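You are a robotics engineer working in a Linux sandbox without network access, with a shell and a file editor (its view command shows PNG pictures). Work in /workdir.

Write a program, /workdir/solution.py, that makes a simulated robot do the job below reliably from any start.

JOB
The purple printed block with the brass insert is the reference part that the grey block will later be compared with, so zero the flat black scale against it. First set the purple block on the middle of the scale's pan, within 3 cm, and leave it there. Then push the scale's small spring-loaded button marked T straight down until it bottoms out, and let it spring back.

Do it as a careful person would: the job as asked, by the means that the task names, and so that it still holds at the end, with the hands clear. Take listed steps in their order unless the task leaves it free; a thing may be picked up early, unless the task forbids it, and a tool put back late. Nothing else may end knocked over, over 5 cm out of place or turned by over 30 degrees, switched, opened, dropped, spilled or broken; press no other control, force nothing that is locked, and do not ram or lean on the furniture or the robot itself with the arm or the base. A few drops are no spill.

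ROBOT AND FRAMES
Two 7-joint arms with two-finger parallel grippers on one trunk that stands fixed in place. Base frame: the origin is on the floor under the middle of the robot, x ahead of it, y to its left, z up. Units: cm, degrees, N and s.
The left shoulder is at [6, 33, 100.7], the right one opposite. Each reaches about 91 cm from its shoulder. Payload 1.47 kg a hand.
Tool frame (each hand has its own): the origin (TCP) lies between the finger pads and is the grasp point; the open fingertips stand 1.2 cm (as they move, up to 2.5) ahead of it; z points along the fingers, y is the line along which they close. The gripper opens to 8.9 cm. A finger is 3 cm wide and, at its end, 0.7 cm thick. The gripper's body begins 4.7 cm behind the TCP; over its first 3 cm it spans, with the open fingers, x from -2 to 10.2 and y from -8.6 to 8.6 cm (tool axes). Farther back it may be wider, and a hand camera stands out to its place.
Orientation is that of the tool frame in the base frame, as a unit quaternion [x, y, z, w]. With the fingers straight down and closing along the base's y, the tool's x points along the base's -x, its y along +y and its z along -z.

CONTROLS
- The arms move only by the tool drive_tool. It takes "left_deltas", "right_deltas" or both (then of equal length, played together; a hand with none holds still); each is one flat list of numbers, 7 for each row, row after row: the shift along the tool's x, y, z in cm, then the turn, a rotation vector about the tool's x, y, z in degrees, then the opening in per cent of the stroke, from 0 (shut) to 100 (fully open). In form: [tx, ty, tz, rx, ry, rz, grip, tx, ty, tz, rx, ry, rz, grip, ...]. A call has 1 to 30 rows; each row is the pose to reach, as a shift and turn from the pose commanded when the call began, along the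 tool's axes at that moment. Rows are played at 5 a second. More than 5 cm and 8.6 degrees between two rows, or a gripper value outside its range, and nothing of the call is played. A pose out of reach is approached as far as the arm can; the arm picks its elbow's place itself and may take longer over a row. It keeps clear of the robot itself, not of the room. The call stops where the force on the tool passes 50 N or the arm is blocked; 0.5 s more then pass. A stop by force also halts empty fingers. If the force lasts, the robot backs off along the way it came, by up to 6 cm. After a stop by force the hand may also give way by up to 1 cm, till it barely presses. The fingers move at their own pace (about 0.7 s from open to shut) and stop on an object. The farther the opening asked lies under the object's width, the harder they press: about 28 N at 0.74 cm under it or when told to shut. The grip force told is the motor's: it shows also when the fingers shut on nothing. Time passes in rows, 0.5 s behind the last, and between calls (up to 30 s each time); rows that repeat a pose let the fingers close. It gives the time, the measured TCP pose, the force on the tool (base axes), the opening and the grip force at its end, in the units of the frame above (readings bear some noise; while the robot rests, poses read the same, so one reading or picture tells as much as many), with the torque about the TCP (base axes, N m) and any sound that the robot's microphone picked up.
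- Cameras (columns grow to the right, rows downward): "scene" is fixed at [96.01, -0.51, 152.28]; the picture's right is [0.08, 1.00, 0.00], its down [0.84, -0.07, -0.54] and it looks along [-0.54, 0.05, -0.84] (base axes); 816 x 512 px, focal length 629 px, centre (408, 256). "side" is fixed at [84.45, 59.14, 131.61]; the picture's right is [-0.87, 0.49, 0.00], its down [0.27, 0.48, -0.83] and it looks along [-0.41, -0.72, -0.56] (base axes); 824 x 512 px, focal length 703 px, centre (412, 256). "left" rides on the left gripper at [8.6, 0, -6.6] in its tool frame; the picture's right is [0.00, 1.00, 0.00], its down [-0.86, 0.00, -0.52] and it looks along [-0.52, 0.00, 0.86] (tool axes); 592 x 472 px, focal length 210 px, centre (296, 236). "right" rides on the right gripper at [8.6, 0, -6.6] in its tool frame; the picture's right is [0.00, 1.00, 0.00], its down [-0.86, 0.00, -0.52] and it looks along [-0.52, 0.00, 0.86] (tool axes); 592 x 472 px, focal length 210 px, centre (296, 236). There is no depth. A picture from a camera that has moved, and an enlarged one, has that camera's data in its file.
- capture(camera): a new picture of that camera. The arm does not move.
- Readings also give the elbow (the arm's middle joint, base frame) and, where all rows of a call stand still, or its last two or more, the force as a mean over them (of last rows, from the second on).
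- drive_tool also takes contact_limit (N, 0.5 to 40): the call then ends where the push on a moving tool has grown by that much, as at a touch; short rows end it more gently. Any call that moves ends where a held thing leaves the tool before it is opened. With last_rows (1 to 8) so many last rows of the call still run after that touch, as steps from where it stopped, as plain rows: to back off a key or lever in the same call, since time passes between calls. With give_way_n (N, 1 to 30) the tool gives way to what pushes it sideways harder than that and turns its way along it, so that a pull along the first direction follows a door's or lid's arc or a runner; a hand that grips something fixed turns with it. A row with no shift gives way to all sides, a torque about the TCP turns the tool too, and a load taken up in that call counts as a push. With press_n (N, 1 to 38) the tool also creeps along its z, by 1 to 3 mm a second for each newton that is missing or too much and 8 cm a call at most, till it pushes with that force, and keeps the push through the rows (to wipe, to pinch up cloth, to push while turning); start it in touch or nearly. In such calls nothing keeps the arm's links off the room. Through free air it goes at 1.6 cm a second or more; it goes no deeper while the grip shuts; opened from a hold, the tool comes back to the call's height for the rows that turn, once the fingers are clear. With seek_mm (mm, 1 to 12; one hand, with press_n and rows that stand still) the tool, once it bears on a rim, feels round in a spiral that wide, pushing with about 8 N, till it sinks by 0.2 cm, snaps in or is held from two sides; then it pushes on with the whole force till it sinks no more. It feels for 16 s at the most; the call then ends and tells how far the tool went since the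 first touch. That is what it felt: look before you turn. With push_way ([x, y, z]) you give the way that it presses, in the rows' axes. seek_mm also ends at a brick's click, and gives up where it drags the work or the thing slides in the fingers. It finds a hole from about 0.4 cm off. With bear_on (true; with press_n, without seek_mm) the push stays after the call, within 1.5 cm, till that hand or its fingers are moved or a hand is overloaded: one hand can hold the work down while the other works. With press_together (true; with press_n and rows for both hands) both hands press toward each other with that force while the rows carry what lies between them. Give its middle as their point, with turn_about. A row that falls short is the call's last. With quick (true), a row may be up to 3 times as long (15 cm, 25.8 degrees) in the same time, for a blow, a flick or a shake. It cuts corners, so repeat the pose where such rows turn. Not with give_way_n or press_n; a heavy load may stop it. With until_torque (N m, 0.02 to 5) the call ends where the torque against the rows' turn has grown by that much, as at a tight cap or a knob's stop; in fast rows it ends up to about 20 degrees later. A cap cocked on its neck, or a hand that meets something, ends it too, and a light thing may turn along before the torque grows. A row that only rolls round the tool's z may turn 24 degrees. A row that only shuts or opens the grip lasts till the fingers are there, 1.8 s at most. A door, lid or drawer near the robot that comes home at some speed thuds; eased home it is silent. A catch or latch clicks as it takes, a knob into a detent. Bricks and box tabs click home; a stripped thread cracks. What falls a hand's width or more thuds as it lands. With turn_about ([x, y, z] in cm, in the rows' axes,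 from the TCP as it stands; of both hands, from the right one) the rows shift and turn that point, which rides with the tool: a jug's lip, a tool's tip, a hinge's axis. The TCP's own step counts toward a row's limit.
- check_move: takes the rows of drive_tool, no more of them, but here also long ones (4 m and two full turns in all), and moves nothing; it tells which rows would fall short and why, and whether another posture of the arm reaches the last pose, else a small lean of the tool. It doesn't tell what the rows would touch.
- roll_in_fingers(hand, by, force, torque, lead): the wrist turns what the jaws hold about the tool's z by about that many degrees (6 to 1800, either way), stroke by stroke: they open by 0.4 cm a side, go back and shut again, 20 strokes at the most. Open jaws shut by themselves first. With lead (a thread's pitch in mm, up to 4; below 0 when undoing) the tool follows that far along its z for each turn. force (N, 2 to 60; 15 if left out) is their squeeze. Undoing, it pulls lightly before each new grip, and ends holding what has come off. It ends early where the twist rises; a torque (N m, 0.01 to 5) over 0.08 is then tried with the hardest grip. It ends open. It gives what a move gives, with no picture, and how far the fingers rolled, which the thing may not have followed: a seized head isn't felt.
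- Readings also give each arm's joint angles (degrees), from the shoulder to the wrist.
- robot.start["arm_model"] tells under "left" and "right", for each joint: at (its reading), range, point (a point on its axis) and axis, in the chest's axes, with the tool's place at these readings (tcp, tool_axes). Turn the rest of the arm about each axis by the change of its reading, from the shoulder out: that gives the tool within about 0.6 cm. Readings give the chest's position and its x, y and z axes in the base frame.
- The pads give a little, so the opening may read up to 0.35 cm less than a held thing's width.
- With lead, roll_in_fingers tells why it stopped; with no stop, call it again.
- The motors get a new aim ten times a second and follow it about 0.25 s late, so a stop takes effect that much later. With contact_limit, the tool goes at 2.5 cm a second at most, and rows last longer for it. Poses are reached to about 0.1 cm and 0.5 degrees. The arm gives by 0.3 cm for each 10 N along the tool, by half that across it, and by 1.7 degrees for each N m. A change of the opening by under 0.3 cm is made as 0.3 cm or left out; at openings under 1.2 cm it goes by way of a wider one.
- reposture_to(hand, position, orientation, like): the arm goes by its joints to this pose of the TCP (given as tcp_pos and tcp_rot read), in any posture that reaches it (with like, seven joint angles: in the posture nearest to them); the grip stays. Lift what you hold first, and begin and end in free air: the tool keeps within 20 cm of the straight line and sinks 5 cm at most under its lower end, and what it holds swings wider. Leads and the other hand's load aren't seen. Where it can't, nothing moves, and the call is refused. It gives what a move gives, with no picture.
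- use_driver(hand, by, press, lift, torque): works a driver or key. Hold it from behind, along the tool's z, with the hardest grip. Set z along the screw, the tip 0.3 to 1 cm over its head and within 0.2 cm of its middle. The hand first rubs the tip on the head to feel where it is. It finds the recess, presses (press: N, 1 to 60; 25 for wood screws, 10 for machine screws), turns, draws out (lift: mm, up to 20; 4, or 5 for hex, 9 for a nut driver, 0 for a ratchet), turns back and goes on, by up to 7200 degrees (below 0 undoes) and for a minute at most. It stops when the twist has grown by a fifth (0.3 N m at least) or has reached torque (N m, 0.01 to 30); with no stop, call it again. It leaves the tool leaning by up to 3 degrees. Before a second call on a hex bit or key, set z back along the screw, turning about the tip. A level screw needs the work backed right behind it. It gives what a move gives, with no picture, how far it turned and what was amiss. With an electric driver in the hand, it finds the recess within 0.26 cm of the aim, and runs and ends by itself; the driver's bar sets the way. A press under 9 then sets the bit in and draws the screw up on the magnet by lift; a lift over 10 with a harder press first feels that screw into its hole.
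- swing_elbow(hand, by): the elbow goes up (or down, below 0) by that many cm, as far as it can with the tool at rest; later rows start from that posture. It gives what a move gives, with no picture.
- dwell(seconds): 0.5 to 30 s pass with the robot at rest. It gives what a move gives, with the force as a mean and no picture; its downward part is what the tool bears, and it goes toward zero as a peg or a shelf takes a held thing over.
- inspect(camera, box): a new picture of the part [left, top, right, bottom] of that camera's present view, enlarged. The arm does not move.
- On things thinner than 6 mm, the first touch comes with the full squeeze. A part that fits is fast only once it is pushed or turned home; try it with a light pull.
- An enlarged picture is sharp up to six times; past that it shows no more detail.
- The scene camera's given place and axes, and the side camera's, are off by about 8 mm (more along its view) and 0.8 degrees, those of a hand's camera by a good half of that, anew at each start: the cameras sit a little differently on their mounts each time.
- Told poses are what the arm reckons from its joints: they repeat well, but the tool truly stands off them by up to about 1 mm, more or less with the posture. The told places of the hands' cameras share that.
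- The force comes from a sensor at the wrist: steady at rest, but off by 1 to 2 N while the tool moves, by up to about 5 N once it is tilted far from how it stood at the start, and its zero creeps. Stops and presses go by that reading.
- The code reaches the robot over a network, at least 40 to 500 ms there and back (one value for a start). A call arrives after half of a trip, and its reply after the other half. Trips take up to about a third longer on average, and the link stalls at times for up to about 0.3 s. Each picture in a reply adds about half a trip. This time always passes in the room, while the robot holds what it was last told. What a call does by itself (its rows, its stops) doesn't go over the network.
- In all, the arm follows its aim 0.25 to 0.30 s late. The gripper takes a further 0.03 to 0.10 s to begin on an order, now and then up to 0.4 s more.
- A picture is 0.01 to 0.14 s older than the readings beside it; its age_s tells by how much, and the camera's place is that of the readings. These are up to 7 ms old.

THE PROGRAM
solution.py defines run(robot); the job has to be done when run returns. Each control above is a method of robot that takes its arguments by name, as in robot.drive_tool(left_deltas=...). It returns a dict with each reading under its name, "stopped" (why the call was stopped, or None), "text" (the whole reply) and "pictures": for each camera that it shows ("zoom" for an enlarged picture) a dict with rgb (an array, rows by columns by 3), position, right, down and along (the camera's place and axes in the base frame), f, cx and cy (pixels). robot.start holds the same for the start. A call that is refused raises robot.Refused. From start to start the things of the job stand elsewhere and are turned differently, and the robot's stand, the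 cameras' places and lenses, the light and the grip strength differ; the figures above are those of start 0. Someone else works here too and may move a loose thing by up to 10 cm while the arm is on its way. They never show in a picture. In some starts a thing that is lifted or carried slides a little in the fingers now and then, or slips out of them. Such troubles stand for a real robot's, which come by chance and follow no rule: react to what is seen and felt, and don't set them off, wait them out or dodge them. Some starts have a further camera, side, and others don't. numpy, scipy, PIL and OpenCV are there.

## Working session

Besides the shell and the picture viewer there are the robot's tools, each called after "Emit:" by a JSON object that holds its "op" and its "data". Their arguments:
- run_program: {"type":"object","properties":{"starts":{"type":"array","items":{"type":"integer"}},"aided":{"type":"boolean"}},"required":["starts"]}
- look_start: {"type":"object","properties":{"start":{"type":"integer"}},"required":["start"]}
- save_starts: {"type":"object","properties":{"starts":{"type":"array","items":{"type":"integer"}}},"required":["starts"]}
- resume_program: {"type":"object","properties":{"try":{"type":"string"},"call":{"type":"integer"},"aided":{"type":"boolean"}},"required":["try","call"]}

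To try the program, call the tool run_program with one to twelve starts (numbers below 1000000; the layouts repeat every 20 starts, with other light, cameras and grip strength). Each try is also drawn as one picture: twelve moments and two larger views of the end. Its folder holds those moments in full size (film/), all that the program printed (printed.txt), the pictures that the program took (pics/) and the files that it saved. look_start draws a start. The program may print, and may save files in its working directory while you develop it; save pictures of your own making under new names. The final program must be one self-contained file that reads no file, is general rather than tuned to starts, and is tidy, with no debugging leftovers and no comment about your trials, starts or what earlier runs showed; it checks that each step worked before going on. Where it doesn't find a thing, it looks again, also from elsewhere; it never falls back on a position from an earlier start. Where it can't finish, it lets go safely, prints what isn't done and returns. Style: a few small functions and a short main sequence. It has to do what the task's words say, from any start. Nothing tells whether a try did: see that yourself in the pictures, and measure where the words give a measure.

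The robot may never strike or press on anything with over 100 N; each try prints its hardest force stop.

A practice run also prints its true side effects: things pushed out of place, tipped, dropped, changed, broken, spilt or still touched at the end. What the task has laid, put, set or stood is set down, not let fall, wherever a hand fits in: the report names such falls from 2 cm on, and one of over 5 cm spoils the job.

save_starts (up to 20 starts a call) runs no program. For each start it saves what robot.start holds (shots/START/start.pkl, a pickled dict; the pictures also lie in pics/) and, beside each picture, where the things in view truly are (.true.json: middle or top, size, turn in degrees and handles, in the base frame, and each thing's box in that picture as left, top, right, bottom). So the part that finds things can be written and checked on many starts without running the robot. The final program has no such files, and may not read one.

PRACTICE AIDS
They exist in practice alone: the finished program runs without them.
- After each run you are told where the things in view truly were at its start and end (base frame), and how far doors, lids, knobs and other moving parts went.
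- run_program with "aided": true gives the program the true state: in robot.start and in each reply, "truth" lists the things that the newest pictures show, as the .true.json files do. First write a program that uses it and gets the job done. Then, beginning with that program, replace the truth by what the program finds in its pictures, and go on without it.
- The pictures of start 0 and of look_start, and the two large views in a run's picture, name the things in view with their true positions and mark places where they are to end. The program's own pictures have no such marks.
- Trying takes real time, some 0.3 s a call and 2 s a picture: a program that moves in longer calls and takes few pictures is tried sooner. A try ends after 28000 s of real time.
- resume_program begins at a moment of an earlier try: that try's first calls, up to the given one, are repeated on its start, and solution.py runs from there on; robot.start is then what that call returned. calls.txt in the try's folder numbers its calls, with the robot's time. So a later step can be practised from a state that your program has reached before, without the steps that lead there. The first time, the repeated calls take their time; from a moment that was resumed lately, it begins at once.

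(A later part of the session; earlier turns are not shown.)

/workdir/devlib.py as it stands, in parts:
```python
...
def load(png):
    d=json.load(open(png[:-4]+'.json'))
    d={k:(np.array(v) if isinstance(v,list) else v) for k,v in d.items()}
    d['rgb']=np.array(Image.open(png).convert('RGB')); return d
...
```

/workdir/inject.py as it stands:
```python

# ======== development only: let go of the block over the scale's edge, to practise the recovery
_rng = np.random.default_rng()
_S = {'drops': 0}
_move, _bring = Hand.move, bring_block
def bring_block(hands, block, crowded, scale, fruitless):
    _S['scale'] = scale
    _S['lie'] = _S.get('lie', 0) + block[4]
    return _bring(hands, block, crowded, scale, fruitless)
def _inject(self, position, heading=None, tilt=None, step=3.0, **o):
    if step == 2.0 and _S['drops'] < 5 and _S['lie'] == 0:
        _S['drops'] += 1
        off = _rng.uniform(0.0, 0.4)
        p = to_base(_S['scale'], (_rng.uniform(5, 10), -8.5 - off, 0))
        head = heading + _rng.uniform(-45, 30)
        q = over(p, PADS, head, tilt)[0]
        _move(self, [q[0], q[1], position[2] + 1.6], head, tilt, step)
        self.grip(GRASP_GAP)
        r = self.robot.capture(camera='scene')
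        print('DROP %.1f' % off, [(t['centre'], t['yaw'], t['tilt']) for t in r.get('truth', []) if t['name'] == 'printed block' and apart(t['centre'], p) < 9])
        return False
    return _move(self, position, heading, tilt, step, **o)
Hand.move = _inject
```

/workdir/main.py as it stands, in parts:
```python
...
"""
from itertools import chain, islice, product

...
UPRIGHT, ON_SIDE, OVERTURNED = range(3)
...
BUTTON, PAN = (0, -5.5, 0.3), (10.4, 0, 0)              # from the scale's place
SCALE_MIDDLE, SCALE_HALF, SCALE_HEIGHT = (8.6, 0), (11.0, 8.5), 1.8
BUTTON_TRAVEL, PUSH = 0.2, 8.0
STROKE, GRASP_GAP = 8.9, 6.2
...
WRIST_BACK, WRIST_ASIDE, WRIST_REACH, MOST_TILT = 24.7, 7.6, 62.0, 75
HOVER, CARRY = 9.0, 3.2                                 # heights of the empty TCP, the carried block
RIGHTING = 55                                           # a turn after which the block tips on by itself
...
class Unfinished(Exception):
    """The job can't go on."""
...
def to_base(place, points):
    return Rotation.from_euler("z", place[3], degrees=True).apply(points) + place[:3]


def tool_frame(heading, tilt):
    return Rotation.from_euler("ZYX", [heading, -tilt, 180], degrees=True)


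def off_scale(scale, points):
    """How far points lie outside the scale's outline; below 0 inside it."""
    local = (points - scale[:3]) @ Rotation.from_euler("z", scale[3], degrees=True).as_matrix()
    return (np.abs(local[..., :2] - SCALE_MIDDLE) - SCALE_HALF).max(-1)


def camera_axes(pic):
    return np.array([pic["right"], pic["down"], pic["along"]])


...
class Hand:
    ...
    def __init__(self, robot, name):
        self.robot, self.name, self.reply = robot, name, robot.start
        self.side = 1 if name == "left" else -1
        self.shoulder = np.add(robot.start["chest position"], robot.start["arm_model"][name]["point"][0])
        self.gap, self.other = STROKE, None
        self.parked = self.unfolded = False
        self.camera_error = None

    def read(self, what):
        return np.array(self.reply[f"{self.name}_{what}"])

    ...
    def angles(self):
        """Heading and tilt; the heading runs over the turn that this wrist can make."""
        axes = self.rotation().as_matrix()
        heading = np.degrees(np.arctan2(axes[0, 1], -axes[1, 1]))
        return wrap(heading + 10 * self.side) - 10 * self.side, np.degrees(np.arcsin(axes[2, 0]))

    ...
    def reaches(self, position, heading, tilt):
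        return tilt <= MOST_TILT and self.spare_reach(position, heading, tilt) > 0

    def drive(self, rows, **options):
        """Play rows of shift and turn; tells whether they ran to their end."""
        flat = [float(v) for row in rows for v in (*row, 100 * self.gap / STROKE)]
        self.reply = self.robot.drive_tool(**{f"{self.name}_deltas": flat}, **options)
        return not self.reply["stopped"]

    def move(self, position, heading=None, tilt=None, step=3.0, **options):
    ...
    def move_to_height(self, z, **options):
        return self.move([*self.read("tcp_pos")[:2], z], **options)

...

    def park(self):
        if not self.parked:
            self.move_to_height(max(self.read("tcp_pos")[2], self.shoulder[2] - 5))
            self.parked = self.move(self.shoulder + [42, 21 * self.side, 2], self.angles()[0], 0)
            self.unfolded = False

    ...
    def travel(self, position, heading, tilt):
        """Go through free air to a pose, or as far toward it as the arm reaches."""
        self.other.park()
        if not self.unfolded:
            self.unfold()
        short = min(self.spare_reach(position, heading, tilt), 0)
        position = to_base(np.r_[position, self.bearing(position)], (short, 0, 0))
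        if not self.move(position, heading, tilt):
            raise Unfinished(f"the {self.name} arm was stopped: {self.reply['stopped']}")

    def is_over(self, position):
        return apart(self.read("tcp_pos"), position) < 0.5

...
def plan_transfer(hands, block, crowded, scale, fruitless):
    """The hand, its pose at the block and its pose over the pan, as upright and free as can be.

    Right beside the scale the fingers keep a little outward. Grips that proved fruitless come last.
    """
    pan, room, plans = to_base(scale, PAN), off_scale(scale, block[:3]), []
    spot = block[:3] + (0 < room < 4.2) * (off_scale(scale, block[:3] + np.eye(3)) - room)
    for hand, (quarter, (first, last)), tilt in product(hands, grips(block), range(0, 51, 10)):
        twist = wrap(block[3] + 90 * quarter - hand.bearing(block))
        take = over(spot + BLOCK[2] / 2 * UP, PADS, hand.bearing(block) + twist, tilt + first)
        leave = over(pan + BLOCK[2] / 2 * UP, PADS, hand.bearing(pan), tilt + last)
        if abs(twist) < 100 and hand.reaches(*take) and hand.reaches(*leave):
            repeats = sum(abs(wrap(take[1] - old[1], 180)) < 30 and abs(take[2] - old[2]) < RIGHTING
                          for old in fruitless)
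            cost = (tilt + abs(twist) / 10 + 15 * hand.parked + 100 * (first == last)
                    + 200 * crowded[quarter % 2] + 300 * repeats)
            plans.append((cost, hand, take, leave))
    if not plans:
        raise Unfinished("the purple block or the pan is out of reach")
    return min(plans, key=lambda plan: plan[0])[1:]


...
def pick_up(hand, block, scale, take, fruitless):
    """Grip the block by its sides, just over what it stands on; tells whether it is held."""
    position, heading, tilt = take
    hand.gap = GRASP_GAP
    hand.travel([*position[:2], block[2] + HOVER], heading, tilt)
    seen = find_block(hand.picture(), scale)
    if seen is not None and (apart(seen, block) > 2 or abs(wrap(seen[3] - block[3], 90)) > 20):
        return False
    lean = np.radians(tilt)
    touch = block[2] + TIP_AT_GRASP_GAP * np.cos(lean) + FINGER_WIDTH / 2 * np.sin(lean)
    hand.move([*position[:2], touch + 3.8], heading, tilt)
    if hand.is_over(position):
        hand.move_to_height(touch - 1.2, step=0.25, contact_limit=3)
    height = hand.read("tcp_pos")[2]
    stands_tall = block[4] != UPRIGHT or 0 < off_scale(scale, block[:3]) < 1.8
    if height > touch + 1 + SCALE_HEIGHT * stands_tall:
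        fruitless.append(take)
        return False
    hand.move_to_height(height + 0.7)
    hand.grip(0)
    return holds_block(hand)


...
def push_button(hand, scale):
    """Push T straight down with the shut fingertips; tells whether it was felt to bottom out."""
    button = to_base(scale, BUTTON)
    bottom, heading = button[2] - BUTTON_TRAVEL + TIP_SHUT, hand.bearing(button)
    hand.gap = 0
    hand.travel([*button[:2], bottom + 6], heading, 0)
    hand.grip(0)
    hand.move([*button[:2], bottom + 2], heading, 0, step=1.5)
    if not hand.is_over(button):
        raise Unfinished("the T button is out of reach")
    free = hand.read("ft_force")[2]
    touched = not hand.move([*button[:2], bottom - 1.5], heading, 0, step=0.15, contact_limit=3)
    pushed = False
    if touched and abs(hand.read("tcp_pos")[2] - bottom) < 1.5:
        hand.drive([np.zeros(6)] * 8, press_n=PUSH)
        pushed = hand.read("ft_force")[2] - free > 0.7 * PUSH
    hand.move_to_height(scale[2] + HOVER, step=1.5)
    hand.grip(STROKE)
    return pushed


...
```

Emit:
{"op": "run_program", "data": {"starts": [10,11,12,18], "aided": true}}

```text
start 10: the program ran to its end; ended at 222 s after 136 calls; force stops 0; side effects: none; picture: runs/009_start10/film.png
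truly, at the start (base frame, cm): printed block middle [58.0, -8.1, 76.0], turned -179.0 degrees; kitchen scale pan top [74.8, 15.0, 76.8], turned -90.0 degrees; kitchen scale tare button middle [64.4, 9.5, 76.9], slid to -0.0 (shut 0.0, open 0.2); large brass insert middle [58.0, -8.1, 77.2], slid to 0.0 (shut 0.0, open 0.6); kitchen scale middle [73.0, 15.0, 75.9], turned -90.0 degrees; large brass insert middle [70.0, -20.0, 77.2], slid to 0.0 (shut 0.0, open 0.6); printed block middle [70.0, -20.0, 76.0], turned -90.0 degrees
truly, at the end (base frame, cm): printed block middle [75.2, 14.9, 77.8], turned -15.0 degrees; kitchen scale pan top [74.8, 15.0, 76.8], turned -90.0 degrees; kitchen scale tare button middle [64.4, 9.5, 76.9], slid to -0.0 (shut 0.0, open 0.2); brass standoff middle [60.5, -75.3, 75.2], turned -158.0 degrees; 35 mm screw middle [65.2, -72.4, 75.2], turned -19.0 degrees; 34 mm screw middle [67.0, -71.3, 75.2], turned -4.0 degrees; 34 mm screw middle [69.2, -68.5, 75.2], turned 51.0 degrees; 18 mm screw middle [67.2, -73.5, 75.2], turned 24.0 degrees; washer middle [70.8, -69.5, 75.0], turned -80.0 degrees; 21 mm screw middle [69.5, -72.0, 75.2], turned 90.0 degrees; 10 mm screw middle [71.9, -69.1, 75.2], turned -104.0 degrees; screw gauge middle [66.0, -74.8, 75.1], turned -40.0 degrees; 10 mm screw middle [72.8, -68.9, 75.2], turned -119.0 degrees; 21 mm screw middle [70.6, -72.9, 75.2], turned -137.0 degrees; 13 mm screw middle [72.1, -71.9, 75.2], turned -118.0 degrees; steel pin middle [75.9, -66.4, 75.1], turned -100.0 degrees
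truly, parts that move: kitchen scale tare button slides from 0 (shut) to 2 (open) mm: -0 at the start, -0 to 2 on the way, -0 at the end; large brass insert slides from 0 (shut) to 6 (open) mm: 0 at the start, 0 to 0 on the way, 0 at the end; press handle slides from 0 (shut) to 58 (open) mm: -0 at the start, -0 to -0 on the way, -0 at the end; insert press switch turns from -12 (shut) to 12 (open) degrees: -12 at the start, -12 to -12 on the way, -12 at the end
    pick_up -> False
    pick_up -> True
DROP 0.2 [([76.6, 2.8, 76.0], 150.0, 0)]
    pick_up -> True
DROP 0.2 [([72.7, 2.9, 76.9], -111.0, 90)]
    pick_up -> True
    pick_up -> True
    push_button -> True
Done: the purple block is on the middle of the pan and the scale shows zero.

start 11: the program ran to its end; ended at 139 s after 87 calls; force stops 0; side effects: none; picture: runs/009_start11/film.png
truly, at the start (base frame, cm): printed block middle [64.6, -2.0, 76.0], turned 9.0 degrees; kitchen scale pan top [69.8, 15.0, 76.8], turned -90.0 degrees; kitchen scale tare button middle [59.4, 9.5, 76.9], slid to -0.0 (shut 0.0, open 0.2); large brass insert middle [65.0, -20.0, 77.2], slid to 0.0 (shut 0.0, open 0.6); large brass insert middle [64.6, -2.0, 77.2], slid to 0.0 (shut 0.0, open 0.6); printed block middle [65.0, -20.0, 76.0], turned -90.0 degrees; kitchen scale middle [68.0, 15.0, 75.9], turned -90.0 degrees; pliers middle [78.7, -7.2, 75.8], turned -86.0 degrees; filament end middle [79.9, -24.5, 75.2], turned -82.0 degrees; sponge middle [82.0, 32.0, 76.6]
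truly, at the end (base frame, cm): printed block middle [70.1, 14.8, 77.8], turned 164.0 degrees; kitchen scale pan top [69.8, 15.0, 76.8], turned -90.0 degrees; kitchen scale tare button middle [59.4, 9.5, 76.9], slid to -0.0 (shut 0.0, open 0.2); 34 mm screw middle [64.2, -68.5, 75.2], turned 51.0 degrees; 35 mm screw middle [60.2, -72.4, 75.2], turned -19.0 degrees; 34 mm screw middle [62.0, -71.3, 75.2], turned -4.0 degrees; screw gauge middle [61.0, -74.8, 75.1], turned -40.0 degrees; steel drive gear middle [73.5, -64.4, 75.4], turned -60.0 degrees; 50 mm screw middle [68.5, -73.1, 75.2], turned -176.0 degrees; 48 mm screw middle [67.8, -74.2, 75.2], turned 168.0 degrees; small round motor middle [76.8, -62.4, 76.0], turned -88.0 degrees; purple spacer middle [75.8, -66.8, 75.3], turned -48.0 degrees; white gear middle [77.9, -70.9, 75.7], turned -108.0 degrees; sanding block middle [82.0, 47.0, 76.5], turned -86.0 degrees; glue stick middle [79.5, -34.0, 79.8], turned -90.0 degrees
truly, parts that move: kitchen scale tare button slides from 0 (shut) to 2 (open) mm: -0 at the start, -0 to 2 on the way, -0 at the end; large brass insert slides from 0 (shut) to 6 (open) mm: 0 at the start, 0 to 0 on the way, 0 at the end; press handle slides from 0 (shut) to 58 (open) mm: -0 at the start, -0 to -0 on the way, -0 at the end; insert press switch turns from -12 (shut) to 12 (open) degrees: -12 at the start, -12 to -12 on the way, -12 at the end
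    pick_up -> True
DROP 0.3 [([70.4, -1.0, 76.7], -71.0, 157)]
    pick_up -> True
    pick_up -> True
    push_button -> True
Done: the purple block is on the middle of the pan and the scale shows zero.

start 12: the program ran to its end; ended at 233 s after 171 calls; force stops 0; side effects: none; picture: runs/009_start12/film.png
truly, at the start (base frame, cm): printed block middle [58.6, -9.6, 76.0], turned 70.0 degrees; kitchen scale pan top [64.8, 5.0, 76.8], turned -90.0 degrees; kitchen scale tare button middle [54.4, -0.5, 76.9], slid to -0.0 (shut 0.0, open 0.2); large brass insert middle [58.6, -9.6, 77.2], slid to 0.0 (shut 0.0, open 0.6); large brass insert middle [60.0, -30.0, 77.2], slid to 0.0 (shut 0.0, open 0.6); printed block middle [60.0, -30.0, 76.0], turned -90.0 degrees; kitchen scale middle [63.0, 5.0, 75.9], turned -90.0 degrees; pliers middle [73.7, -17.2, 75.8], turned -86.0 degrees; sponge middle [77.0, 22.0, 76.6]; press handle middle [87.1, -17.0, 95.4], slid to -0.0 (shut 0.0, open 5.8); filament end middle [74.9, -34.5, 75.2], turned -82.0 degrees
truly, at the end (base frame, cm): printed block middle [63.8, 5.2, 77.8], turned 155.0 degrees; kitchen scale pan top [64.8, 5.0, 76.8], turned -90.0 degrees; kitchen scale tare button middle [54.4, -0.5, 76.9], slid to -0.0 (shut 0.0, open 0.2); sanding block middle [77.0, 37.0, 76.5], turned -86.0 degrees; glue stick middle [74.5, -44.0, 79.8], turned -90.0 degrees; large brass insert middle [60.0, -30.0, 77.2], slid to 0.0 (shut 0.0, open 0.6); printed block middle [60.0, -30.0, 76.0], turned -90.0 degrees; 34 mm screw middle [59.2, -78.5, 75.2], turned 51.0 degrees; 34 mm screw middle [57.0, -81.3, 75.2], turned -4.0 degrees; sponge middle [77.0, 22.0, 76.6]; 35 mm screw middle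 [55.2, -82.4, 75.2], turned -19.0 degrees; small round motor middle [71.8, -72.4, 76.0], turned -88.0 degrees; label maker power button middle [80.2, -60.2, 79.0], slid to -0.0 (shut 0.0, open 0.2); brass standoff middle [50.5, -85.3, 75.2], turned -158.0 degrees; purple spacer middle [70.8, -76.8, 75.3], turned -48.0 degrees; large brass insert middle [63.8, 5.2, 79.0], slid to 0.0 (shut 0.0, open 0.6)
truly, parts that move: kitchen scale tare button slides from 0 (shut) to 2 (open) mm: -0 at the start, -0 to -0 on the way, -0 at the end; large brass insert slides from 0 (shut) to 6 (open) mm: 0 at the start, 0 to 0 on the way, 0 at the end; press handle slides from 0 (shut) to 58 (open) mm: -0 at the start, -0 to -0 on the way, -0 at the end; label maker power button slides from 0 (shut) to 2 (open) mm: -0 at the start, -0 to -0 on the way, -0 at the end; label maker print button slides from 0 (shut) to 2 (open) mm: -0 at the start, -0 to -0 on the way, -0 at the end; insert press switch turns from -12 (shut) to 12 (open) degrees: -12 at the start, -12 to -12 on the way, -12 at the end
    pick_up -> True
DROP 0.1 [([61.8, -5.6, 77.0], 142.0, 23)]
    pick_up -> False
    pick_up -> False
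    pick_up -> False
    pick_up -> False
    pick_up -> False
    pick_up -> False
    pick_up -> False
    pick_up -> True
DROP 0.3 [([62.0, -7.4, 76.9], -120.0, 90)]
    pick_up -> True
Not done: the scale is not zeroed against the purple block; the T button is out of reach.

start 18: the program ran to its end; ended at 226 s after 160 calls; force stops 0; side effects: none; picture: runs/009_start18/film.png
truly, at the start (base frame, cm): printed block middle [71.4, -6.3, 76.0], turned 155.0 degrees; kitchen scale pan top [74.8, 15.0, 76.8], turned -90.0 degrees; kitchen scale tare button middle [64.4, 9.5, 76.9], slid to -0.0 (shut 0.0, open 0.2); large brass insert middle [70.0, -20.0, 77.2], slid to 0.0 (shut 0.0, open 0.6); printed block middle [70.0, -20.0, 76.0], turned -90.0 degrees; large brass insert middle [71.4, -6.3, 77.2], slid to 0.0 (shut 0.0, open 0.6); kitchen scale middle [73.0, 15.0, 75.9], turned -90.0 degrees
truly, at the end (base frame, cm): printed block middle [74.5, 14.9, 77.8], turned 165.0 degrees; kitchen scale pan top [74.8, 15.0, 76.8], turned -90.0 degrees; kitchen scale tare button middle [64.4, 9.5, 76.9], slid to -0.0 (shut 0.0, open 0.2); 16 mm screw middle [61.8, -71.8, 75.2], turned -67.0 degrees; 12 mm screw middle [64.5, -69.2, 75.2], turned 24.0 degrees; 13 mm screw middle [62.9, -71.5, 75.2], turned -115.0 degrees; 12 mm screw middle [66.7, -67.4, 75.2], turned 152.0 degrees; 11 mm screw middle [65.8, -69.1, 75.2], turned -69.0 degrees; 9 mm screw middle [64.9, -70.1, 75.2], turned -1.0 degrees; 14 mm screw middle [64.6, -70.6, 75.2], turned 4.0 degrees; brass standoff middle [60.5, -75.3, 75.2], turned -158.0 degrees; 11 mm screw middle [67.0, -70.0, 75.2], turned 127.0 degrees; shim ring middle [68.2, -68.3, 75.0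], turned -80.0 degrees; 35 mm screw middle [65.2, -72.4, 75.2], turned -19.0 degrees; 34 mm screw middle [67.0, -71.3, 75.2], turned -4.0 degrees; 34 mm screw middle [69.2, -68.5, 75.2], turned 51.0 degrees
truly, parts that move: kitchen scale tare button slides from 0 (shut) to 2 (open) mm: -0 at the start, -0 to 2 on the way, -0 at the end; large brass insert slides from 0 (shut) to 6 (open) mm: 0 at the start, 0 to 0 on the way, 0 at the end; press handle slides from 0 (shut) to 58 (open) mm: -0 at the start, -0 to -0 on the way, -0 at the end; insert press switch turns from -12 (shut) to 12 (open) degrees: -12 at the start, -12 to -12 on the way, -12 at the end
    pick_up -> False
    pick_up -> True
DROP 0.0 [([70.0, 2.9, 76.0], 167.0, 0)]
    pick_up -> True
DROP 0.3 [([72.1, 4.0, 76.8], -108.0, 30)]
    pick_up -> False
    pick_up -> True
DROP 0.4 [([66.6, 1.2, 76.7], 58.0, 157)]
    pick_up -> True
    pick_up -> True
    push_button -> True
Done: the purple block is on the middle of the pan and the scale shows zero.
```

```bash
cd /workdir && awk '/DROP 0.1/{f=1} f' runs/009_start12/log.txt | grep -v "brass\|find_scale\|crowd" | cut -c1-150 | head -48; echo ...; tail -32 runs/009_start12/log.txt | grep -v brass | cut -c1-190
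```

```text
DROP 0.1 [([61.8, -5.6, 77.0], 142.0, 23)]
 30 t45.7 l n3 [62.02, -3.8, 85.9] F[0.1, 0.0, 0.0] g6.25/0.1 j[54, 51, -35, 66, 29, 70, -26]  
 31 t47.3 l n3 [62.02, -3.82, 85.91] F[-0.1, 0.0, -0.1] g8.89/0.0 j[54, 51, -35, 66, 29, 70, -26]  
 32 t49.2 l n6 [52.46, 3.96, 86.36] F[0.1, 0.1, -0.2] g8.89/0.1 j[72, 29, -47, 105, 25, 56, -17]  
    find_block -> None
    find_block -> [61.32 -6.44 75.12 56.11  0.  ]
 36 t51.7 l n4 [56.83, -3.22, 85.03] F[0.1, 0.1, 0.1] g8.89/0.1 j[72, 32, -39, 107, 38, 30, -26]  
    find_block -> [ 61.87  -5.91  75.12 139.05   0.  ]
    plan_transfer -> (left, ([61.87 -6.91 77.32], -40.95, 0), ([64.97  4.76 79.12], -25.58, 0))
 38 t53.7 l n4 [61.93, -6.88, 84.1] F[0.0, -0.2, -0.1] g6.2/0.1 j[53, 57, -35, 58, 30, 72, -18]  
    find_block -> [ 61.22  -5.26  75.12 -36.37   0.  ]
 40 t55.4 l n3 [61.83, -6.94, 80.94] F[0.2, -0.1, 0.0] g6.2/0.0 j[53, 59, -33, 60, 31, 68, -19]  
 41 t58.2 l n22 [61.81, -7.01, 78.9] F[-0.1, -0.2, 0.7] g6.2/0.1 j[53, 60, -33, 60, 31, 66, -19] stopped in row 11 (left hand): the force on the tool 
      TRUTH printed block [61.8, -5.7, 77.0] 142.0 23
    pick_up -> False
 42 t59.7 l n4 [61.84, -7.02, 85.94] F[0.0, -0.1, -0.2] g6.2/0.1 j[52, 55, -33, 57, 28, 73, -17]  
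 43 t61.4 l n3 [61.84, -6.96, 85.94] F[0.0, 0.0, -0.1] g8.89/0.0 j[52, 55, -33, 57, 28, 73, -17]  
 44 t63.2 l n6 [52.33, 3.88, 86.19] F[0.2, -0.3, -0.1] g8.89/0.0 j[71, 28, -44, 106, 24, 54, -15]  
    find_block -> [ 61.34  -5.26  75.09 144.46   1.  ]
 47 t65.3 l n4 [56.81, -2.06, 85.09] F[0.1, -0.1, 0.3] g8.89/0.1 j[69, 30, -36, 110, 35, 28, -23]  
    find_block -> [ 61.92  -6.    75.09 139.8    0.  ]
 49 t67.0 l n3 [54.31, -0.67, 83.59] F[0.0, 0.0, 0.1] g8.89/0.2 j[72, 27, -37, 117, 37, 24, -26]  
    find_block -> [61.95 -5.89 75.09 48.15  0.  ]
    plan_transfer -> (left, ([61.94 -6.89 77.29], 48.15, 0), ([64.95  4.8  79.09], -25.56, 0))
 51 t70.7 l n13 [61.94, -6.91, 84.01] F[0.0, -0.1, -0.1] g6.2/0.1 j[58, 61, -47, 56, 41, 76, 67]  
    find_block -> [61.69 -6.03 75.09 54.4   0.  ]
 53 t72.3 l n3 [61.95, -6.92, 80.96] F[0.1, -0.1, 0.0] g6.2/0.2 j[58, 63, -46, 59, 42, 72, 66]  
 54 t75.2 l n22 [61.95, -6.91, 78.84] F[-0.2, 0.1, 0.9] g6.2/0.1 j[58, 65, -44, 58, 42, 70, 66] stopped in row 11 (left hand): the force on the tool c
      TRUTH printed block [61.8, -5.7, 76.9] 142.0 22
    pick_up -> False
 55 t76.7 l n4 [61.99, -6.91, 85.95] F[0.2, 0.0, -0.1] g6.2/0.1 j[57, 59, -45, 56, 39, 77, 67]  
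      TRUTH printed block [61.8, -5.8, 76.9] 142.0 22
 56 t78.4 l n3 [61.9, -6.85, 85.94] F[0.1, 0.0, -0.3] g8.89/0.1 j[57, 59, -46, 56, 39, 76, 67]  
 57 t81.4 l n12 [52.38, 3.91, 86.18] F[0.0, -0.1, -0.2] g8.89/0.0 j[70, 27, -43, 106, 23, 54, -15]  
    find_block -> None
    find_block -> [61.33 -6.57 75.08 55.62  0.  ]
 61 t84.0 l n4 [56.87, -3.28, 85.04] F[0.1, 0.0, 0.2] g8.89/0.1 j[68, 31, -35, 108, 33, 29, -22]  
    find_block -> [ 61.89  -6.06  75.08 139.68   0.  ]
    plan_transfer -> (left, ([61.89 -7.06 77.28], -40.32, 0), ([64.96  4.83 79.08], -25.53, 0))
 63 t85.9 l n4 [61.89, -7.14, 84.0] F[0.1, -0.3, -0.1] g6.2/0.0 j[52, 56, -32, 58, 28, 71, -16]  
    find_block -> [ 61.36  -5.39  75.08 143.7    0.  ]
 65 t87.6 l n3 [61.92, -7.06, 80.92] F[0.2, 0.0, -0.2] g6.2/0.1 j[52, 59, -31, 59, 28, 68, -16]  
 66 t90.4 l n22 [61.94, -7.07, 78.85] F[-0.1, -0.3, 0.3] g6.2/0.0 j[52, 60, -30, 59, 28, 66, -16] stopped in row 11 (left hand): the force on the tool
    pick_up -> False
 67 t91.9 l n4 [61.87, -7.03, 85.93] F[0.1, -0.1, -0.1] g6.2/0.0 j[51, 55, -30, 56, 26, 74, -15]  
 68 t93.6 l n3 [61.88, -7.02, 85.91] F[0.0, -0.2, -0.2] g8.89/0.1 j[51, 55, -30, 56, 26, 74, -15]  
 69 t95.5 l n6 [52.5, 4.06, 86.19] F[0.2, -0.2, -0.2] g8.89/0.1 j[68, 27, -40, 106, 21, 54, -14]  
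    find_block -> [ 61.32  -5.34  75.06 144.05   1.  ]
...
    find_block -> [ 53.71 -10.86  75.08 289.51   1.  ]
150 t198.1 l n3 [53.63, -10.68, 80.93] F[0.3, -0.1, -0.1] g6.2/0.0 j[59, 46, -23, 79, 20, 58, -38]  
151 t202.4 l n22 [53.63, -10.75, 77.1] F[0.0, -0.3, 0.5] g6.2/0.1 j[58, 49, -21, 79, 20, 54, -38] stopped in row 18 (left hand): the force on the tool changed by as muc 
152 t203.5 l n2 [53.6, -10.71, 77.8] F[0.1, -0.1, -0.4] g6.2/0.1 j[58, 49, -21, 79, 20, 54, -38]  
153 t205.7 l n3 [53.6, -10.71, 77.78] F[0.2, -0.1, -0.2] g3.81/25.6 j[58, 49, -21, 79, 20, 54, -38]  
      TRUTH printed block [53.5, -10.6, 76.9] -149.0 90
    pick_up -> True
154 t207.3 l n5 [53.63, -10.64, 81.0] F[0.0, -0.1, -0.5] g3.81/25.6 j[58, 46, -22, 79, 19, 58, -37]  
      TRUTH printed block [53.6, -10.6, 80.1] -149.0 90
155 t210.5 l n11 [64.02, 5.22, 81.04] F[0.3, -0.1, -0.3] g3.81/25.9 j[-15, 59, 57, 119, 30, -48, -62]  
      TRUTH printed block [64.6, 4.9, 80.5] 155.0 35
156 t213.4 l n30 [63.99, 5.17, 79.45] F[0.5, 0.1, 0.5] g3.81/25.8 j[-14, 61, 55, 118, 28, -49, -61] stopped in row 11 (left hand): the force on the tool changed by as muc 
157 t214.9 l n3 [63.99, 5.17, 79.45] F[0.4, 0.0, -0.1] g6.2/0.1 j[-14, 61, 55, 118, 28, -49, -61]  
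      TRUTH printed block [63.8, 5.2, 77.8] 155.0 0
158 t216.3 l n4 [63.97, 5.15, 85.89] F[0.3, -0.1, -0.3] g6.2/0.1 j[-16, 50, 59, 120, 38, -44, -63]  
159 t218.0 l n3 [63.98, 5.15, 85.89] F[0.3, -0.1, -0.1] g8.89/0.1 j[-16, 50, 59, 120, 38, -44, -63]  
160 t220.6 l n9 [52.45, 3.95, 86.36] F[0.1, -0.3, -0.3] g8.89/0.2 j[11, 65, 60, 53, 127, -83, -156]  
    find_scale -> [ 54.49   4.88  76.88 359.74]
    find_block -> [ 63.62   4.99  76.88 154.15   0.  ]
163 t222.6 l n4 [58.69, 7.46, 86.74] F[0.2, -0.2, -0.2] g8.89/0.1 j[-4, 52, 59, 79, 122, -57, -143]  
    find_block -> [ 63.89   5.07  76.88 -24.27   0.  ]
    crowding -> (0.00, 0.00)
165 t224.5 l n4 [52.33, 4.02, 86.24] F[0.0, -0.1, 0.0] g8.89/0.1 j[10, 65, 60, 55, 126, -82, -155]  
    find_scale -> [ 54.52   4.89  76.84 359.86]
167 t225.9 l n3 [53.29, 1.69, 85.75] F[-0.1, -0.3, -1.0] g0.0/20.9 j[23, 75, 65, 27, 118, -91, -164]  
168 t227.2 l n3 [53.33, 1.7, 85.78] F[0.1, -0.3, -0.2] g0.0/21.2 j[24, 76, 65, 25, 117, -92, -165]  
169 t228.1 l n5 [53.44, 1.43, 85.31] F[0.0, -0.3, -0.2] g0.0/21.6 j[21, 77, 76, 31, 108, -92, -162]  
Not done: the scale is not zeroed against the purple block; the T button is out of reach.
170 t229.0 l n5 [53.24, 1.48, 87.08] F[0.1, -0.4, -0.1] g0.0/20.7 j[24, 77, 76, 24, 107, -95, -165]  
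171 t232.8 l n20 [49.04, 39.98, 98.54] F[0.0, -0.5, -0.1] g0.0/20.7 j[-56, 59, 97, 91, 120, -94, -175]  
```

```bash
cd /workdir && python3 - <<'E'
s=open('main.py').read()
def rep(a,b):
    global s
    assert s.count(a)==1,(a,s.count(a))
    s=s.replace(a,b)
a=s.index("    def park(self)"); b=s.index("        short = min(self.spare_reach")
s=s[:a]+'''    def rise(self):
        self.move_to_height(max(self.read("tcp_pos")[2], self.shoulder[2] - 5))

    def park(self):
        if not self.parked:
            self.rise()
            self.parked = self.move(self.shoulder + [42, 21 * self.side, 2], self.angles()[0], 0)

    def unfold(self):
        """Come out in front with the elbow up and all joints far from their limits."""
        self.rise()
        with suppress(self.robot.Refused):
            self.reply = self.robot.reposture_to(
                hand=self.name, position=(self.shoulder + [48, -15 * self.side, 0]).tolist(),
                orientation=tool_frame(-17 * self.side, 0).as_quat().tolist(), like=EASY_POSTURE)

    def travel(self, position, heading, tilt):
        """Go through free air to a pose, or as far toward it as the arm reaches."""
        self.other.park()
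        self.parked = False
        if (abs(self.read("joint angles") - EASY_POSTURE) > POSTURE_PLAY).any():
            self.unfold()
'''+s[b:]
rep('''        self.gap, self.other = STROKE, None
        self.parked = self.unfolded = False
        self.camera_error = None
''','''        self.gap, self.parked = STROKE, False
        self.other = self.camera_error = None
''')
rep("from itertools import","from contextlib import suppress\nfrom itertools import")
rep("HOVER, CARRY =","EASY_POSTURE, POSTURE_PLAY = [25, 5, -8, 108, 0, 67, 0], [80, 80, 80, 80, 80, 80, 120]\nHOVER, CARRY =")
rep('''def camera_axes(pic):''','''def is_beside(scale, block):
    """Whether the block lies so near the scale that a finger may come down on that."""
    return 0 < off_scale(scale, block[:3]) < 4.2


def camera_axes(pic):''')
rep('''    pan, room, plans = to_base(scale, PAN), off_scale(scale, block[:3]), []
    spot = block[:3] + (0 < room < 4.2) * (off_scale(scale, block[:3] + np.eye(3)) - room)
''','''    outward = off_scale(scale, block[:3] + np.eye(3)) - off_scale(scale, block[:3])
    spot, pan, plans = block[:3] + outward * is_beside(scale, block), to_base(scale, PAN), []
''')
rep('''    stands_tall = block[4] != UPRIGHT or 0 < off_scale(scale, block[:3]) < 1.8
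    if height > touch + 1 + SCALE_HEIGHT * stands_tall:
        fruitless.append(take)
        return False
    hand.move_to_height(height + 0.7)
''','''    if height > touch + 1:
        fruitless.append(take)
    if height > touch + 1 + SCALE_HEIGHT * is_beside(scale, block):  # it may lean on the scale's edge
        return False
    hand.move_to_height(height + 0.55)
''')
rep('''    if not hand.is_over(button):
        raise Unfinished("the T button is out of reach")
    free = hand.read("ft_force")[2]
    touched = not hand.move([*button[:2], bottom - 1.5], heading, 0, step=0.15, contact_limit=3)
    pushed = False
    if touched and abs(hand.read("tcp_pos")[2] - bottom) < 1.5:
        hand.drive([np.zeros(6)] * 8, press_n=PUSH)
        pushed = hand.read("ft_force")[2] - free > 0.7 * PUSH
''','''    free, pushed = hand.read("ft_force")[2], False
    if hand.is_over(button):
        touched = not hand.move([*button[:2], bottom - 1.5], heading, 0, step=0.15, contact_limit=3)
        if touched and abs(hand.read("tcp_pos")[2] - bottom) < 1.5:
            hand.drive([np.zeros(6)] * 8, press_n=PUSH)
            pushed = hand.read("ft_force")[2] - free > 0.7 * PUSH
''')
open('main.py','w').write(s)
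s=open('inject.py').read()
s=s.replace("position[2] + 1.6","position[2] + _rng.uniform(0, 1.6)").replace("head = heading + _rng.uniform(-45, 30)","head = heading + _rng.uniform(-35, 0)").replace("_rng.uniform(0.0, 0.4)","_rng.uniform(0.1, 1.8)").replace("_S['drops'] < 5","_S['drops'] < 3")
open('inject.py','w').write(s)
E
cat main.py inject.py harness.py > solution.py; python3 -c "import solution"; python3 - <<'E'
import pickle,numpy as np
for i in range(20):
    s=pickle.load(open(f'/workdir/shots/{i}/start.pkl','rb'))
    print(i,[int(a) for a in s['left_joint angles']],[int(a) for a in s['right_joint angles']],s['left_tcp_pos'],s['right_tcp_pos'],'side' in s['pictures'])
E
```

```text
0 [80, -25, -62, 128, -25, 66, -148] [83, -21, -50, 119, -16, 75, -140] [46.16, 25.29, 96.09] [43.53, -15.87, 102.97] True
1 [105, -35, -76, 119, -36, 73, -136] [-69, 25, 87, 107, -26, 73, -153] [48.91, 21.35, 96.87] [55.02, -27.47, 99.26] True
2 [38, -20, -15, 123, -5, 76, -155] [-65, 23, 82, 112, -25, 67, -152] [41.51, 20.51, 104.7] [54.55, -25.71, 95.59] True
3 [85, -30, -65, 127, -30, 69, -145] [80, -16, -57, 126, -15, 63, -148] [46.52, 26.25, 96.37] [46.07, -19.44, 96.39] True
4 [90, -29, -67, 122, -28, 72, -144] [80, -31, -48, 125, -23, 77, -138] [47.61, 24.2, 98.51] [41.83, -19.85, 102.37] True
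5 [94, -26, -70, 120, -26, 70, -145] [31, -6, -3, 120, 0, 65, -151] [48.42, 22.51, 98.48] [44.73, -11.77, 98.79] True
6 [78, -23, -62, 121, -22, 71, -154] [-58, 37, 90, 105, -38, 78, -138] [48.03, 27.53, 99.51] [54.79, -20.92, 98.31] True
7 [39, -14, -14, 124, -3, 69, -153] [79, -32, -48, 127, -24, 76, -138] [43.14, 16.76, 101.01] [41.54, -20.29, 101.42] True
8 [56, -10, -26, 113, -4, 76, -148] [109, -42, -87, 102, -42, 82, -150] [44.35, 13.14, 104.89] [56.75, -33.07, 98.87] True
9 [-32, 22, 46, 97, -17, 68, -161] [74, -11, -52, 121, -10, 65, -153] [60.9, 26.16, 96.05] [47.37, -18.99, 98.31] True
10 [85, -33, -64, 126, -31, 72, -144] [83, -19, -50, 118, -15, 75, -141] [46.42, 26.47, 97.75] [43.77, -14.98, 103.16] True
11 [73, -33, -55, 124, -27, 77, -149] [39, -6, -11, 121, -1, 65, -150] [44.93, 28.87, 101.5] [44.53, -12.48, 98.49] True
12 [40, -11, -13, 115, -2, 75, -151] [82, -23, -51, 123, -19, 72, -140] [43.91, 14.73, 104.83] [43.1, -16.79, 101.02] True
13 [37, -9, -17, 123, -3, 65, -158] [108, -34, -86, 103, -35, 80, -150] [46.41, 19.03, 98.61] [55.55, -30.16, 101.12] True
14 [38, -19, -15, 122, -5, 76, -154] [83, -27, -48, 118, -20, 81, -139] [42.01, 19.38, 104.72] [42.62, -18.09, 105.56] True
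15 [71, -40, -54, 129, -32, 78, -148] [-57, 32, 87, 111, -34, 71, -137] [43.16, 31.52, 99.81] [53.22, -18.84, 95.42] True
16 [67, -21, -43, 116, -14, 79, -151] [42, -8, -13, 118, -2, 68, -150] [44.99, 22.18, 105.99] [44.53, -12.59, 100.58] True
17 [39, -12, -13, 119, -3, 72, -152] [81, -31, -48, 122, -23, 80, -138] [43.58, 15.47, 102.9] [41.83, -19.82, 104.4] True
18 [39, -17, -15, 122, -4, 74, -154] [56, -10, -26, 118, -5, 71, -148] [42.44, 18.39, 103.49] [44.26, -13.57, 102.0] True
19 [37, -22, -15, 124, -6, 76, -155] [79, -34, -47, 124, -24, 81, -138] [41.12, 21.21, 104.83] [41.21, -21.1, 104.29] True
```

Emit:
{"op": "run_program", "data": {"starts": [12,14,16,17], "aided": true}}

```text
start 12: the program ran to its end; ended at 181 s after 122 calls; force stops 0; side effects: none; picture: runs/010_start12/film.png
truly, at the start (base frame, cm): printed block middle [58.6, -9.6, 76.0], turned 70.0 degrees; kitchen scale pan top [64.8, 5.0, 76.8], turned -90.0 degrees; kitchen scale tare button middle [54.4, -0.5, 76.9], slid to -0.0 (shut 0.0, open 0.2); large brass insert middle [58.6, -9.6, 77.2], slid to 0.0 (shut 0.0, open 0.6); large brass insert middle [60.0, -30.0, 77.2], slid to 0.0 (shut 0.0, open 0.6); printed block middle [60.0, -30.0, 76.0], turned -90.0 degrees; kitchen scale middle [63.0, 5.0, 75.9], turned -90.0 degrees; pliers middle [73.7, -17.2, 75.8], turned -86.0 degrees; sponge middle [77.0, 22.0, 76.6]; press handle middle [87.1, -17.0, 95.4], slid to -0.0 (shut 0.0, open 5.8); filament end middle [74.9, -34.5, 75.2], turned -82.0 degrees
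truly, at the end (base frame, cm): printed block middle [63.9, 5.3, 77.8], turned -115.0 degrees; kitchen scale pan top [64.8, 5.0, 76.8], turned -90.0 degrees; kitchen scale tare button middle [54.4, -0.5, 76.9], slid to -0.0 (shut 0.0, open 0.2); glue stick middle [74.5, -44.0, 79.8], turned -90.0 degrees; large brass insert middle [60.0, -30.0, 77.2], slid to 0.0 (shut 0.0, open 0.6); printed block middle [60.0, -30.0, 76.0], turned -90.0 degrees; 34 mm screw middle [59.2, -78.5, 75.2], turned 51.0 degrees; 34 mm screw middle [57.0, -81.3, 75.2], turned -4.0 degrees; 35 mm screw middle [55.2, -82.4, 75.2], turned -19.0 degrees; small round motor middle [71.8, -72.4, 76.0], turned -88.0 degrees; label maker power button middle [80.2, -60.2, 79.0], slid to -0.0 (shut 0.0, open 0.2); brass standoff middle [50.5, -85.3, 75.2], turned -158.0 degrees; purple spacer middle [70.8, -76.8, 75.3], turned -48.0 degrees; label maker middle [78.9, -63.4, 77.5], turned -76.0 degrees; label maker print button middle [81.6, -65.7, 79.0], slid to -0.0 (shut 0.0, open 0.2); sanding block middle [77.0, 37.0, 76.5], turned -86.0 degrees
truly, parts that move: kitchen scale tare button slides from 0 (shut) to 2 (open) mm: -0 at the start, -0 to 2 on the way, -0 at the end; large brass insert slides from 0 (shut) to 6 (open) mm: 0 at the start, 0 to 0 on the way, 0 at the end; press handle slides from 0 (shut) to 58 (open) mm: -0 at the start, -0 to -0 on the way, -0 at the end; label maker power button slides from 0 (shut) to 2 (open) mm: -0 at the start, -0 to -0 on the way, -0 at the end; label maker print button slides from 0 (shut) to 2 (open) mm: -0 at the start, -0 to -0 on the way, -0 at the end; insert press switch turns from -12 (shut) to 12 (open) degrees: -12 at the start, -12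 to -12 on the way, -12 at the end
    pick_up -> True
DROP 1.5 [([64.1, -7.2, 76.0], 101.0, 0)]
    pick_up -> True
DROP 0.8 [([60.1, -6.2, 76.0], -179.0, 0)]
    pick_up -> True
    pick_up -> True
DROP 1.7 [([61.8, -6.8, 76.0], -179.0, 0)]
    pick_up -> True
    push_button -> True
Done: the purple block is on the middle of the pan and the scale shows zero.

start 14: the program ran to its end; ended at 306 s after 164 calls; force stops 0; side effects: none; picture: runs/010_start14/film.png
truly, at the start (base frame, cm): printed block middle [52.1, -10.1, 76.0], turned 26.0 degrees; kitchen scale pan top [64.8, 15.0, 76.8], turned -90.0 degrees; kitchen scale tare button middle [54.4, 9.5, 76.9], slid to -0.0 (shut 0.0, open 0.2); large brass insert middle [52.1, -10.1, 77.2], slid to 0.0 (shut 0.0, open 0.6); large brass insert middle [60.0, -20.0, 77.2], slid to 0.0 (shut 0.0, open 0.6); printed block middle [60.0, -20.0, 76.0], turned -90.0 degrees; kitchen scale middle [63.0, 15.0, 75.9], turned -90.0 degrees; glue stick middle [74.5, -34.0, 79.8], turned -90.0 degrees; pliers middle [73.7, -7.2, 75.8], turned -86.0 degrees
truly, at the end (base frame, cm): printed block middle [63.6, 15.4, 77.8], turned 73.0 degrees; kitchen scale pan top [64.8, 15.0, 76.8], turned -90.0 degrees; kitchen scale tare button middle [54.4, 9.5, 76.9], slid to -0.0 (shut 0.0, open 0.2); 34 mm screw middle [57.0, -71.3, 75.2], turned -4.0 degrees; 35 mm screw middle [55.2, -72.4, 75.2], turned -19.0 degrees; brass standoff middle [50.5, -75.3, 75.2], turned -158.0 degrees; screw gauge middle [56.0, -74.8, 75.1], turned -40.0 degrees; small round motor middle [71.8, -62.4, 76.0], turned -88.0 degrees; 50 mm screw middle [63.5, -73.1, 75.2], turned -176.0 degrees; 48 mm screw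 middle [62.8, -74.2, 75.2], turned 168.0 degrees; purple spacer middle [70.8, -66.8, 75.3], turned -48.0 degrees; sanding block middle [77.0, 47.0, 76.5], turned -86.0 degrees; white gear middle [72.9, -70.9, 75.7], turned -108.0 degrees; glue stick middle [74.5, -34.0, 79.8], turned -90.0 degrees; label maker print button middle [81.6, -55.7, 79.0], slid to -0.0 (shut 0.0, open 0.2); label maker middle [78.9, -53.4, 77.5], turned -76.0 degrees
truly, parts that move: kitchen scale tare button slides from 0 (shut) to 2 (open) mm: -0 at the start, -0 to 2 on the way, -0 at the end; large brass insert slides from 0 (shut) to 6 (open) mm: 0 at the start, 0 to 0 on the way, 0 at the end; press handle slides from 0 (shut) to 58 (open) mm: -0 at the start, -0 to -0 on the way, -0 at the end; insert press switch turns from -12 (shut) to 12 (open) degrees: -12 at the start, -12 to -12 on the way, -12 at the end; label maker print button slides from 0 (shut) to 2 (open) mm: -0 at the start, -0 to -0 on the way, -0 at the end
pped in row 9 (left hand): the held thing left the tool; the comman 
DROP 1.1 [([57.4, -0.8, 76.0], 43.0, 0)]
    pick_up -> False
    pick_up -> True
 56 t102.5 l n5 [52.13, -5.04, 80.79] F[-0.2, -0.1, 0.1] g0.0/9.9 j[32, 35, 8, 95, -6, 49, 6] stopped in row 5 (left hand): the held thing left the tool; the comman 
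    pick_up -> True
DROP 1.0 [([68.5, -0.2, 76.7], 22.0, 164)]
    pick_up -> True
 89 t163.2 l n10 [65.99, 7.98, 81.15] F[-0.3, -0.7, -0.1] g0.0/19.1 j[35, 34, -12, 105, -11, 18, 35] stopped in row 6 (left hand): the held thing left the tool; the comman 
    pick_up -> False
104 t188.1 l n3 [65.85, 3.05, 84.43] F[0.1, -0.4, 0.0] g0.0/19.6 j[30, 47, -5, 67, 4, 65, 40] stopped in row 3 (left hand): the held thing left the tool; the comman 
    pick_up -> True
    pick_up -> True
    push_button -> True
Done: the purple block is on the middle of the pan and the scale shows zero.

start 16: the program ran to its end; ended at 158 s after 108 calls; force stops 0; side effects: none; picture: runs/010_start16/film.png
truly, at the start (base frame, cm): printed block middle [55.7, -7.9, 76.0], turned -36.0 degrees; kitchen scale pan top [69.8, 15.0, 76.8], turned -90.0 degrees; kitchen scale tare button middle [59.4, 9.5, 76.9], slid to -0.0 (shut 0.0, open 0.2); large brass insert middle [55.7, -7.9, 77.2], slid to 0.0 (shut 0.0, open 0.6); large brass insert middle [65.0, -20.0, 77.2], slid to 0.0 (shut 0.0, open 0.6); printed block middle [65.0, -20.0, 76.0], turned -90.0 degrees; kitchen scale middle [68.0, 15.0, 75.9], turned -90.0 degrees; pliers middle [78.7, -7.1, 75.8], turned -86.0 degrees
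truly, at the end (base frame, cm): printed block middle [69.7, 15.1, 77.8], turned 75.0 degrees; kitchen scale pan top [69.8, 15.0, 76.8], turned -90.0 degrees; kitchen scale tare button middle [59.4, 9.5, 76.9], slid to -0.0 (shut 0.0, open 0.2); 35 mm screw middle [60.2, -72.4, 75.2], turned -19.0 degrees; 34 mm screw middle [62.0, -71.3, 75.2], turned -4.0 degrees; screw gauge middle [61.0, -74.8, 75.1], turned -40.0 degrees; steel drive gear middle [73.5, -64.4, 75.4], turned -60.0 degrees; 50 mm screw middle [68.6, -73.1, 75.2], turned -176.0 degrees; 48 mm screw middle [67.8, -74.2, 75.2], turned 168.0 degrees; small round motor middle [76.8, -62.4, 76.0], turned -88.0 degrees; purple spacer middle [75.8, -66.8, 75.3], turned -48.0 degrees; white gear middle [77.9, -70.9, 75.7], turned -108.0 degrees; sanding block middle [82.0, 47.0, 76.5], turned -86.0 degrees; glue stick middle [79.5, -34.0, 79.8], turned -90.0 degrees
truly, parts that move: kitchen scale tare button slides from 0 (shut) to 2 (open) mm: -0 at the start, -0 to 2 on the way, -0 at the end; large brass insert slides from 0 (shut) to 6 (open) mm: 0 at the start, 0 to 0 on the way, 0 at the end; press handle slides from 0 (shut) to 58 (open) mm: -0 at the start, -0 to -0 on the way, -0 at the end; insert press switch turns from -12 (shut) to 12 (open) degrees: -12 at the start, -12 to -12 on the way, -12 at the end
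    pick_up -> True
DROP 0.4 [([64.1, 3.7, 76.0], 26.0, 0)]
    pick_up -> True
DROP 0.6 [([64.0, 3.6, 76.0], 112.0, 0)]
    pick_up -> True
DROP 0.4 [([68.6, 6.9, 77.8], 132.0, 0)]
    pick_up -> True
    push_button -> True
Done: the purple block is on the middle of the pan and the scale shows zero.

start 17: the program ran to its end; ended at 166 s after 111 calls; force stops 0; side effects: none; picture: runs/010_start17/film.png
truly, at the start (base frame, cm): printed block middle [53.8, -17.0, 76.0], turned 12.0 degrees; kitchen scale pan top [69.8, 10.0, 76.8], turned -90.0 degrees; kitchen scale tare button middle [59.4, 4.5, 76.9], slid to -0.0 (shut 0.0, open 0.2); large brass insert middle [53.8, -17.0, 77.2], slid to 0.0 (shut 0.0, open 0.6); large brass insert middle [65.0, -25.0, 77.2], slid to 0.0 (shut 0.0, open 0.6); kitchen scale middle [68.0, 10.0, 75.9], turned -90.0 degrees; printed block middle [65.0, -25.0, 76.0], turned -90.0 degrees
truly, at the end (base frame, cm): printed block middle [68.4, 10.5, 77.8], turned 70.0 degrees; kitchen scale pan top [69.8, 10.0, 76.8], turned -90.0 degrees; kitchen scale tare button middle [59.4, 4.5, 76.9], slid to -0.0 (shut 0.0, open 0.2); 12 mm screw middle [61.7, -72.4, 75.2], turned 152.0 degrees; 16 mm screw middle [56.8, -76.8, 75.2], turned -67.0 degrees; 14 mm screw middle [59.6, -75.6, 75.2], turned 4.0 degrees; 11 mm screw middle [62.0, -75.0, 75.2], turned 127.0 degrees; 34 mm screw middle [64.2, -73.5, 75.2], turned 51.0 degrees; 34 mm screw middle [62.0, -76.3, 75.2], turned -4.0 degrees; 35 mm screw middle [60.2, -77.4, 75.2], turned -19.0 degrees; 9 mm screw middle [64.7, -75.0, 75.2], turned -42.0 degrees; washer middle [65.8, -74.5, 75.0], turned -80.0 degrees; brass standoff middle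 [55.5, -80.3, 75.2], turned -158.0 degrees; 10 mm screw middle [66.9, -74.1, 75.2], turned -104.0 degrees; 10 mm screw middle [67.8, -73.9, 75.2], turned -119.0 degrees; 18 mm screw middle [62.2, -78.5, 75.2], turned 24.0 degrees
truly, parts that move: kitchen scale tare button slides from 0 (shut) to 2 (open) mm: -0 at the start, -0 to 2 on the way, -0 at the end; large brass insert slides from 0 (shut) to 6 (open) mm: 0 at the start, 0 to 0 on the way, 0 at the end; press handle slides from 0 (shut) to 58 (open) mm: -0 at the start, -0 to -0 on the way, -0 at the end; insert press switch turns from -12 (shut) to 12 (open) degrees: -12 at the start, -12 to -12 on the way, -12 at the end
    pick_up -> False
    pick_up -> True
DROP 1.7 [([68.9, -1.7, 76.0], 69.0, 0)]
    pick_up -> True
DROP 0.4 [([66.2, -2.0, 76.9], 4.0, 90)]
    pick_up -> True
    push_button -> True
Done: the purple block is on the middle of the pan and the scale shows zero.
```

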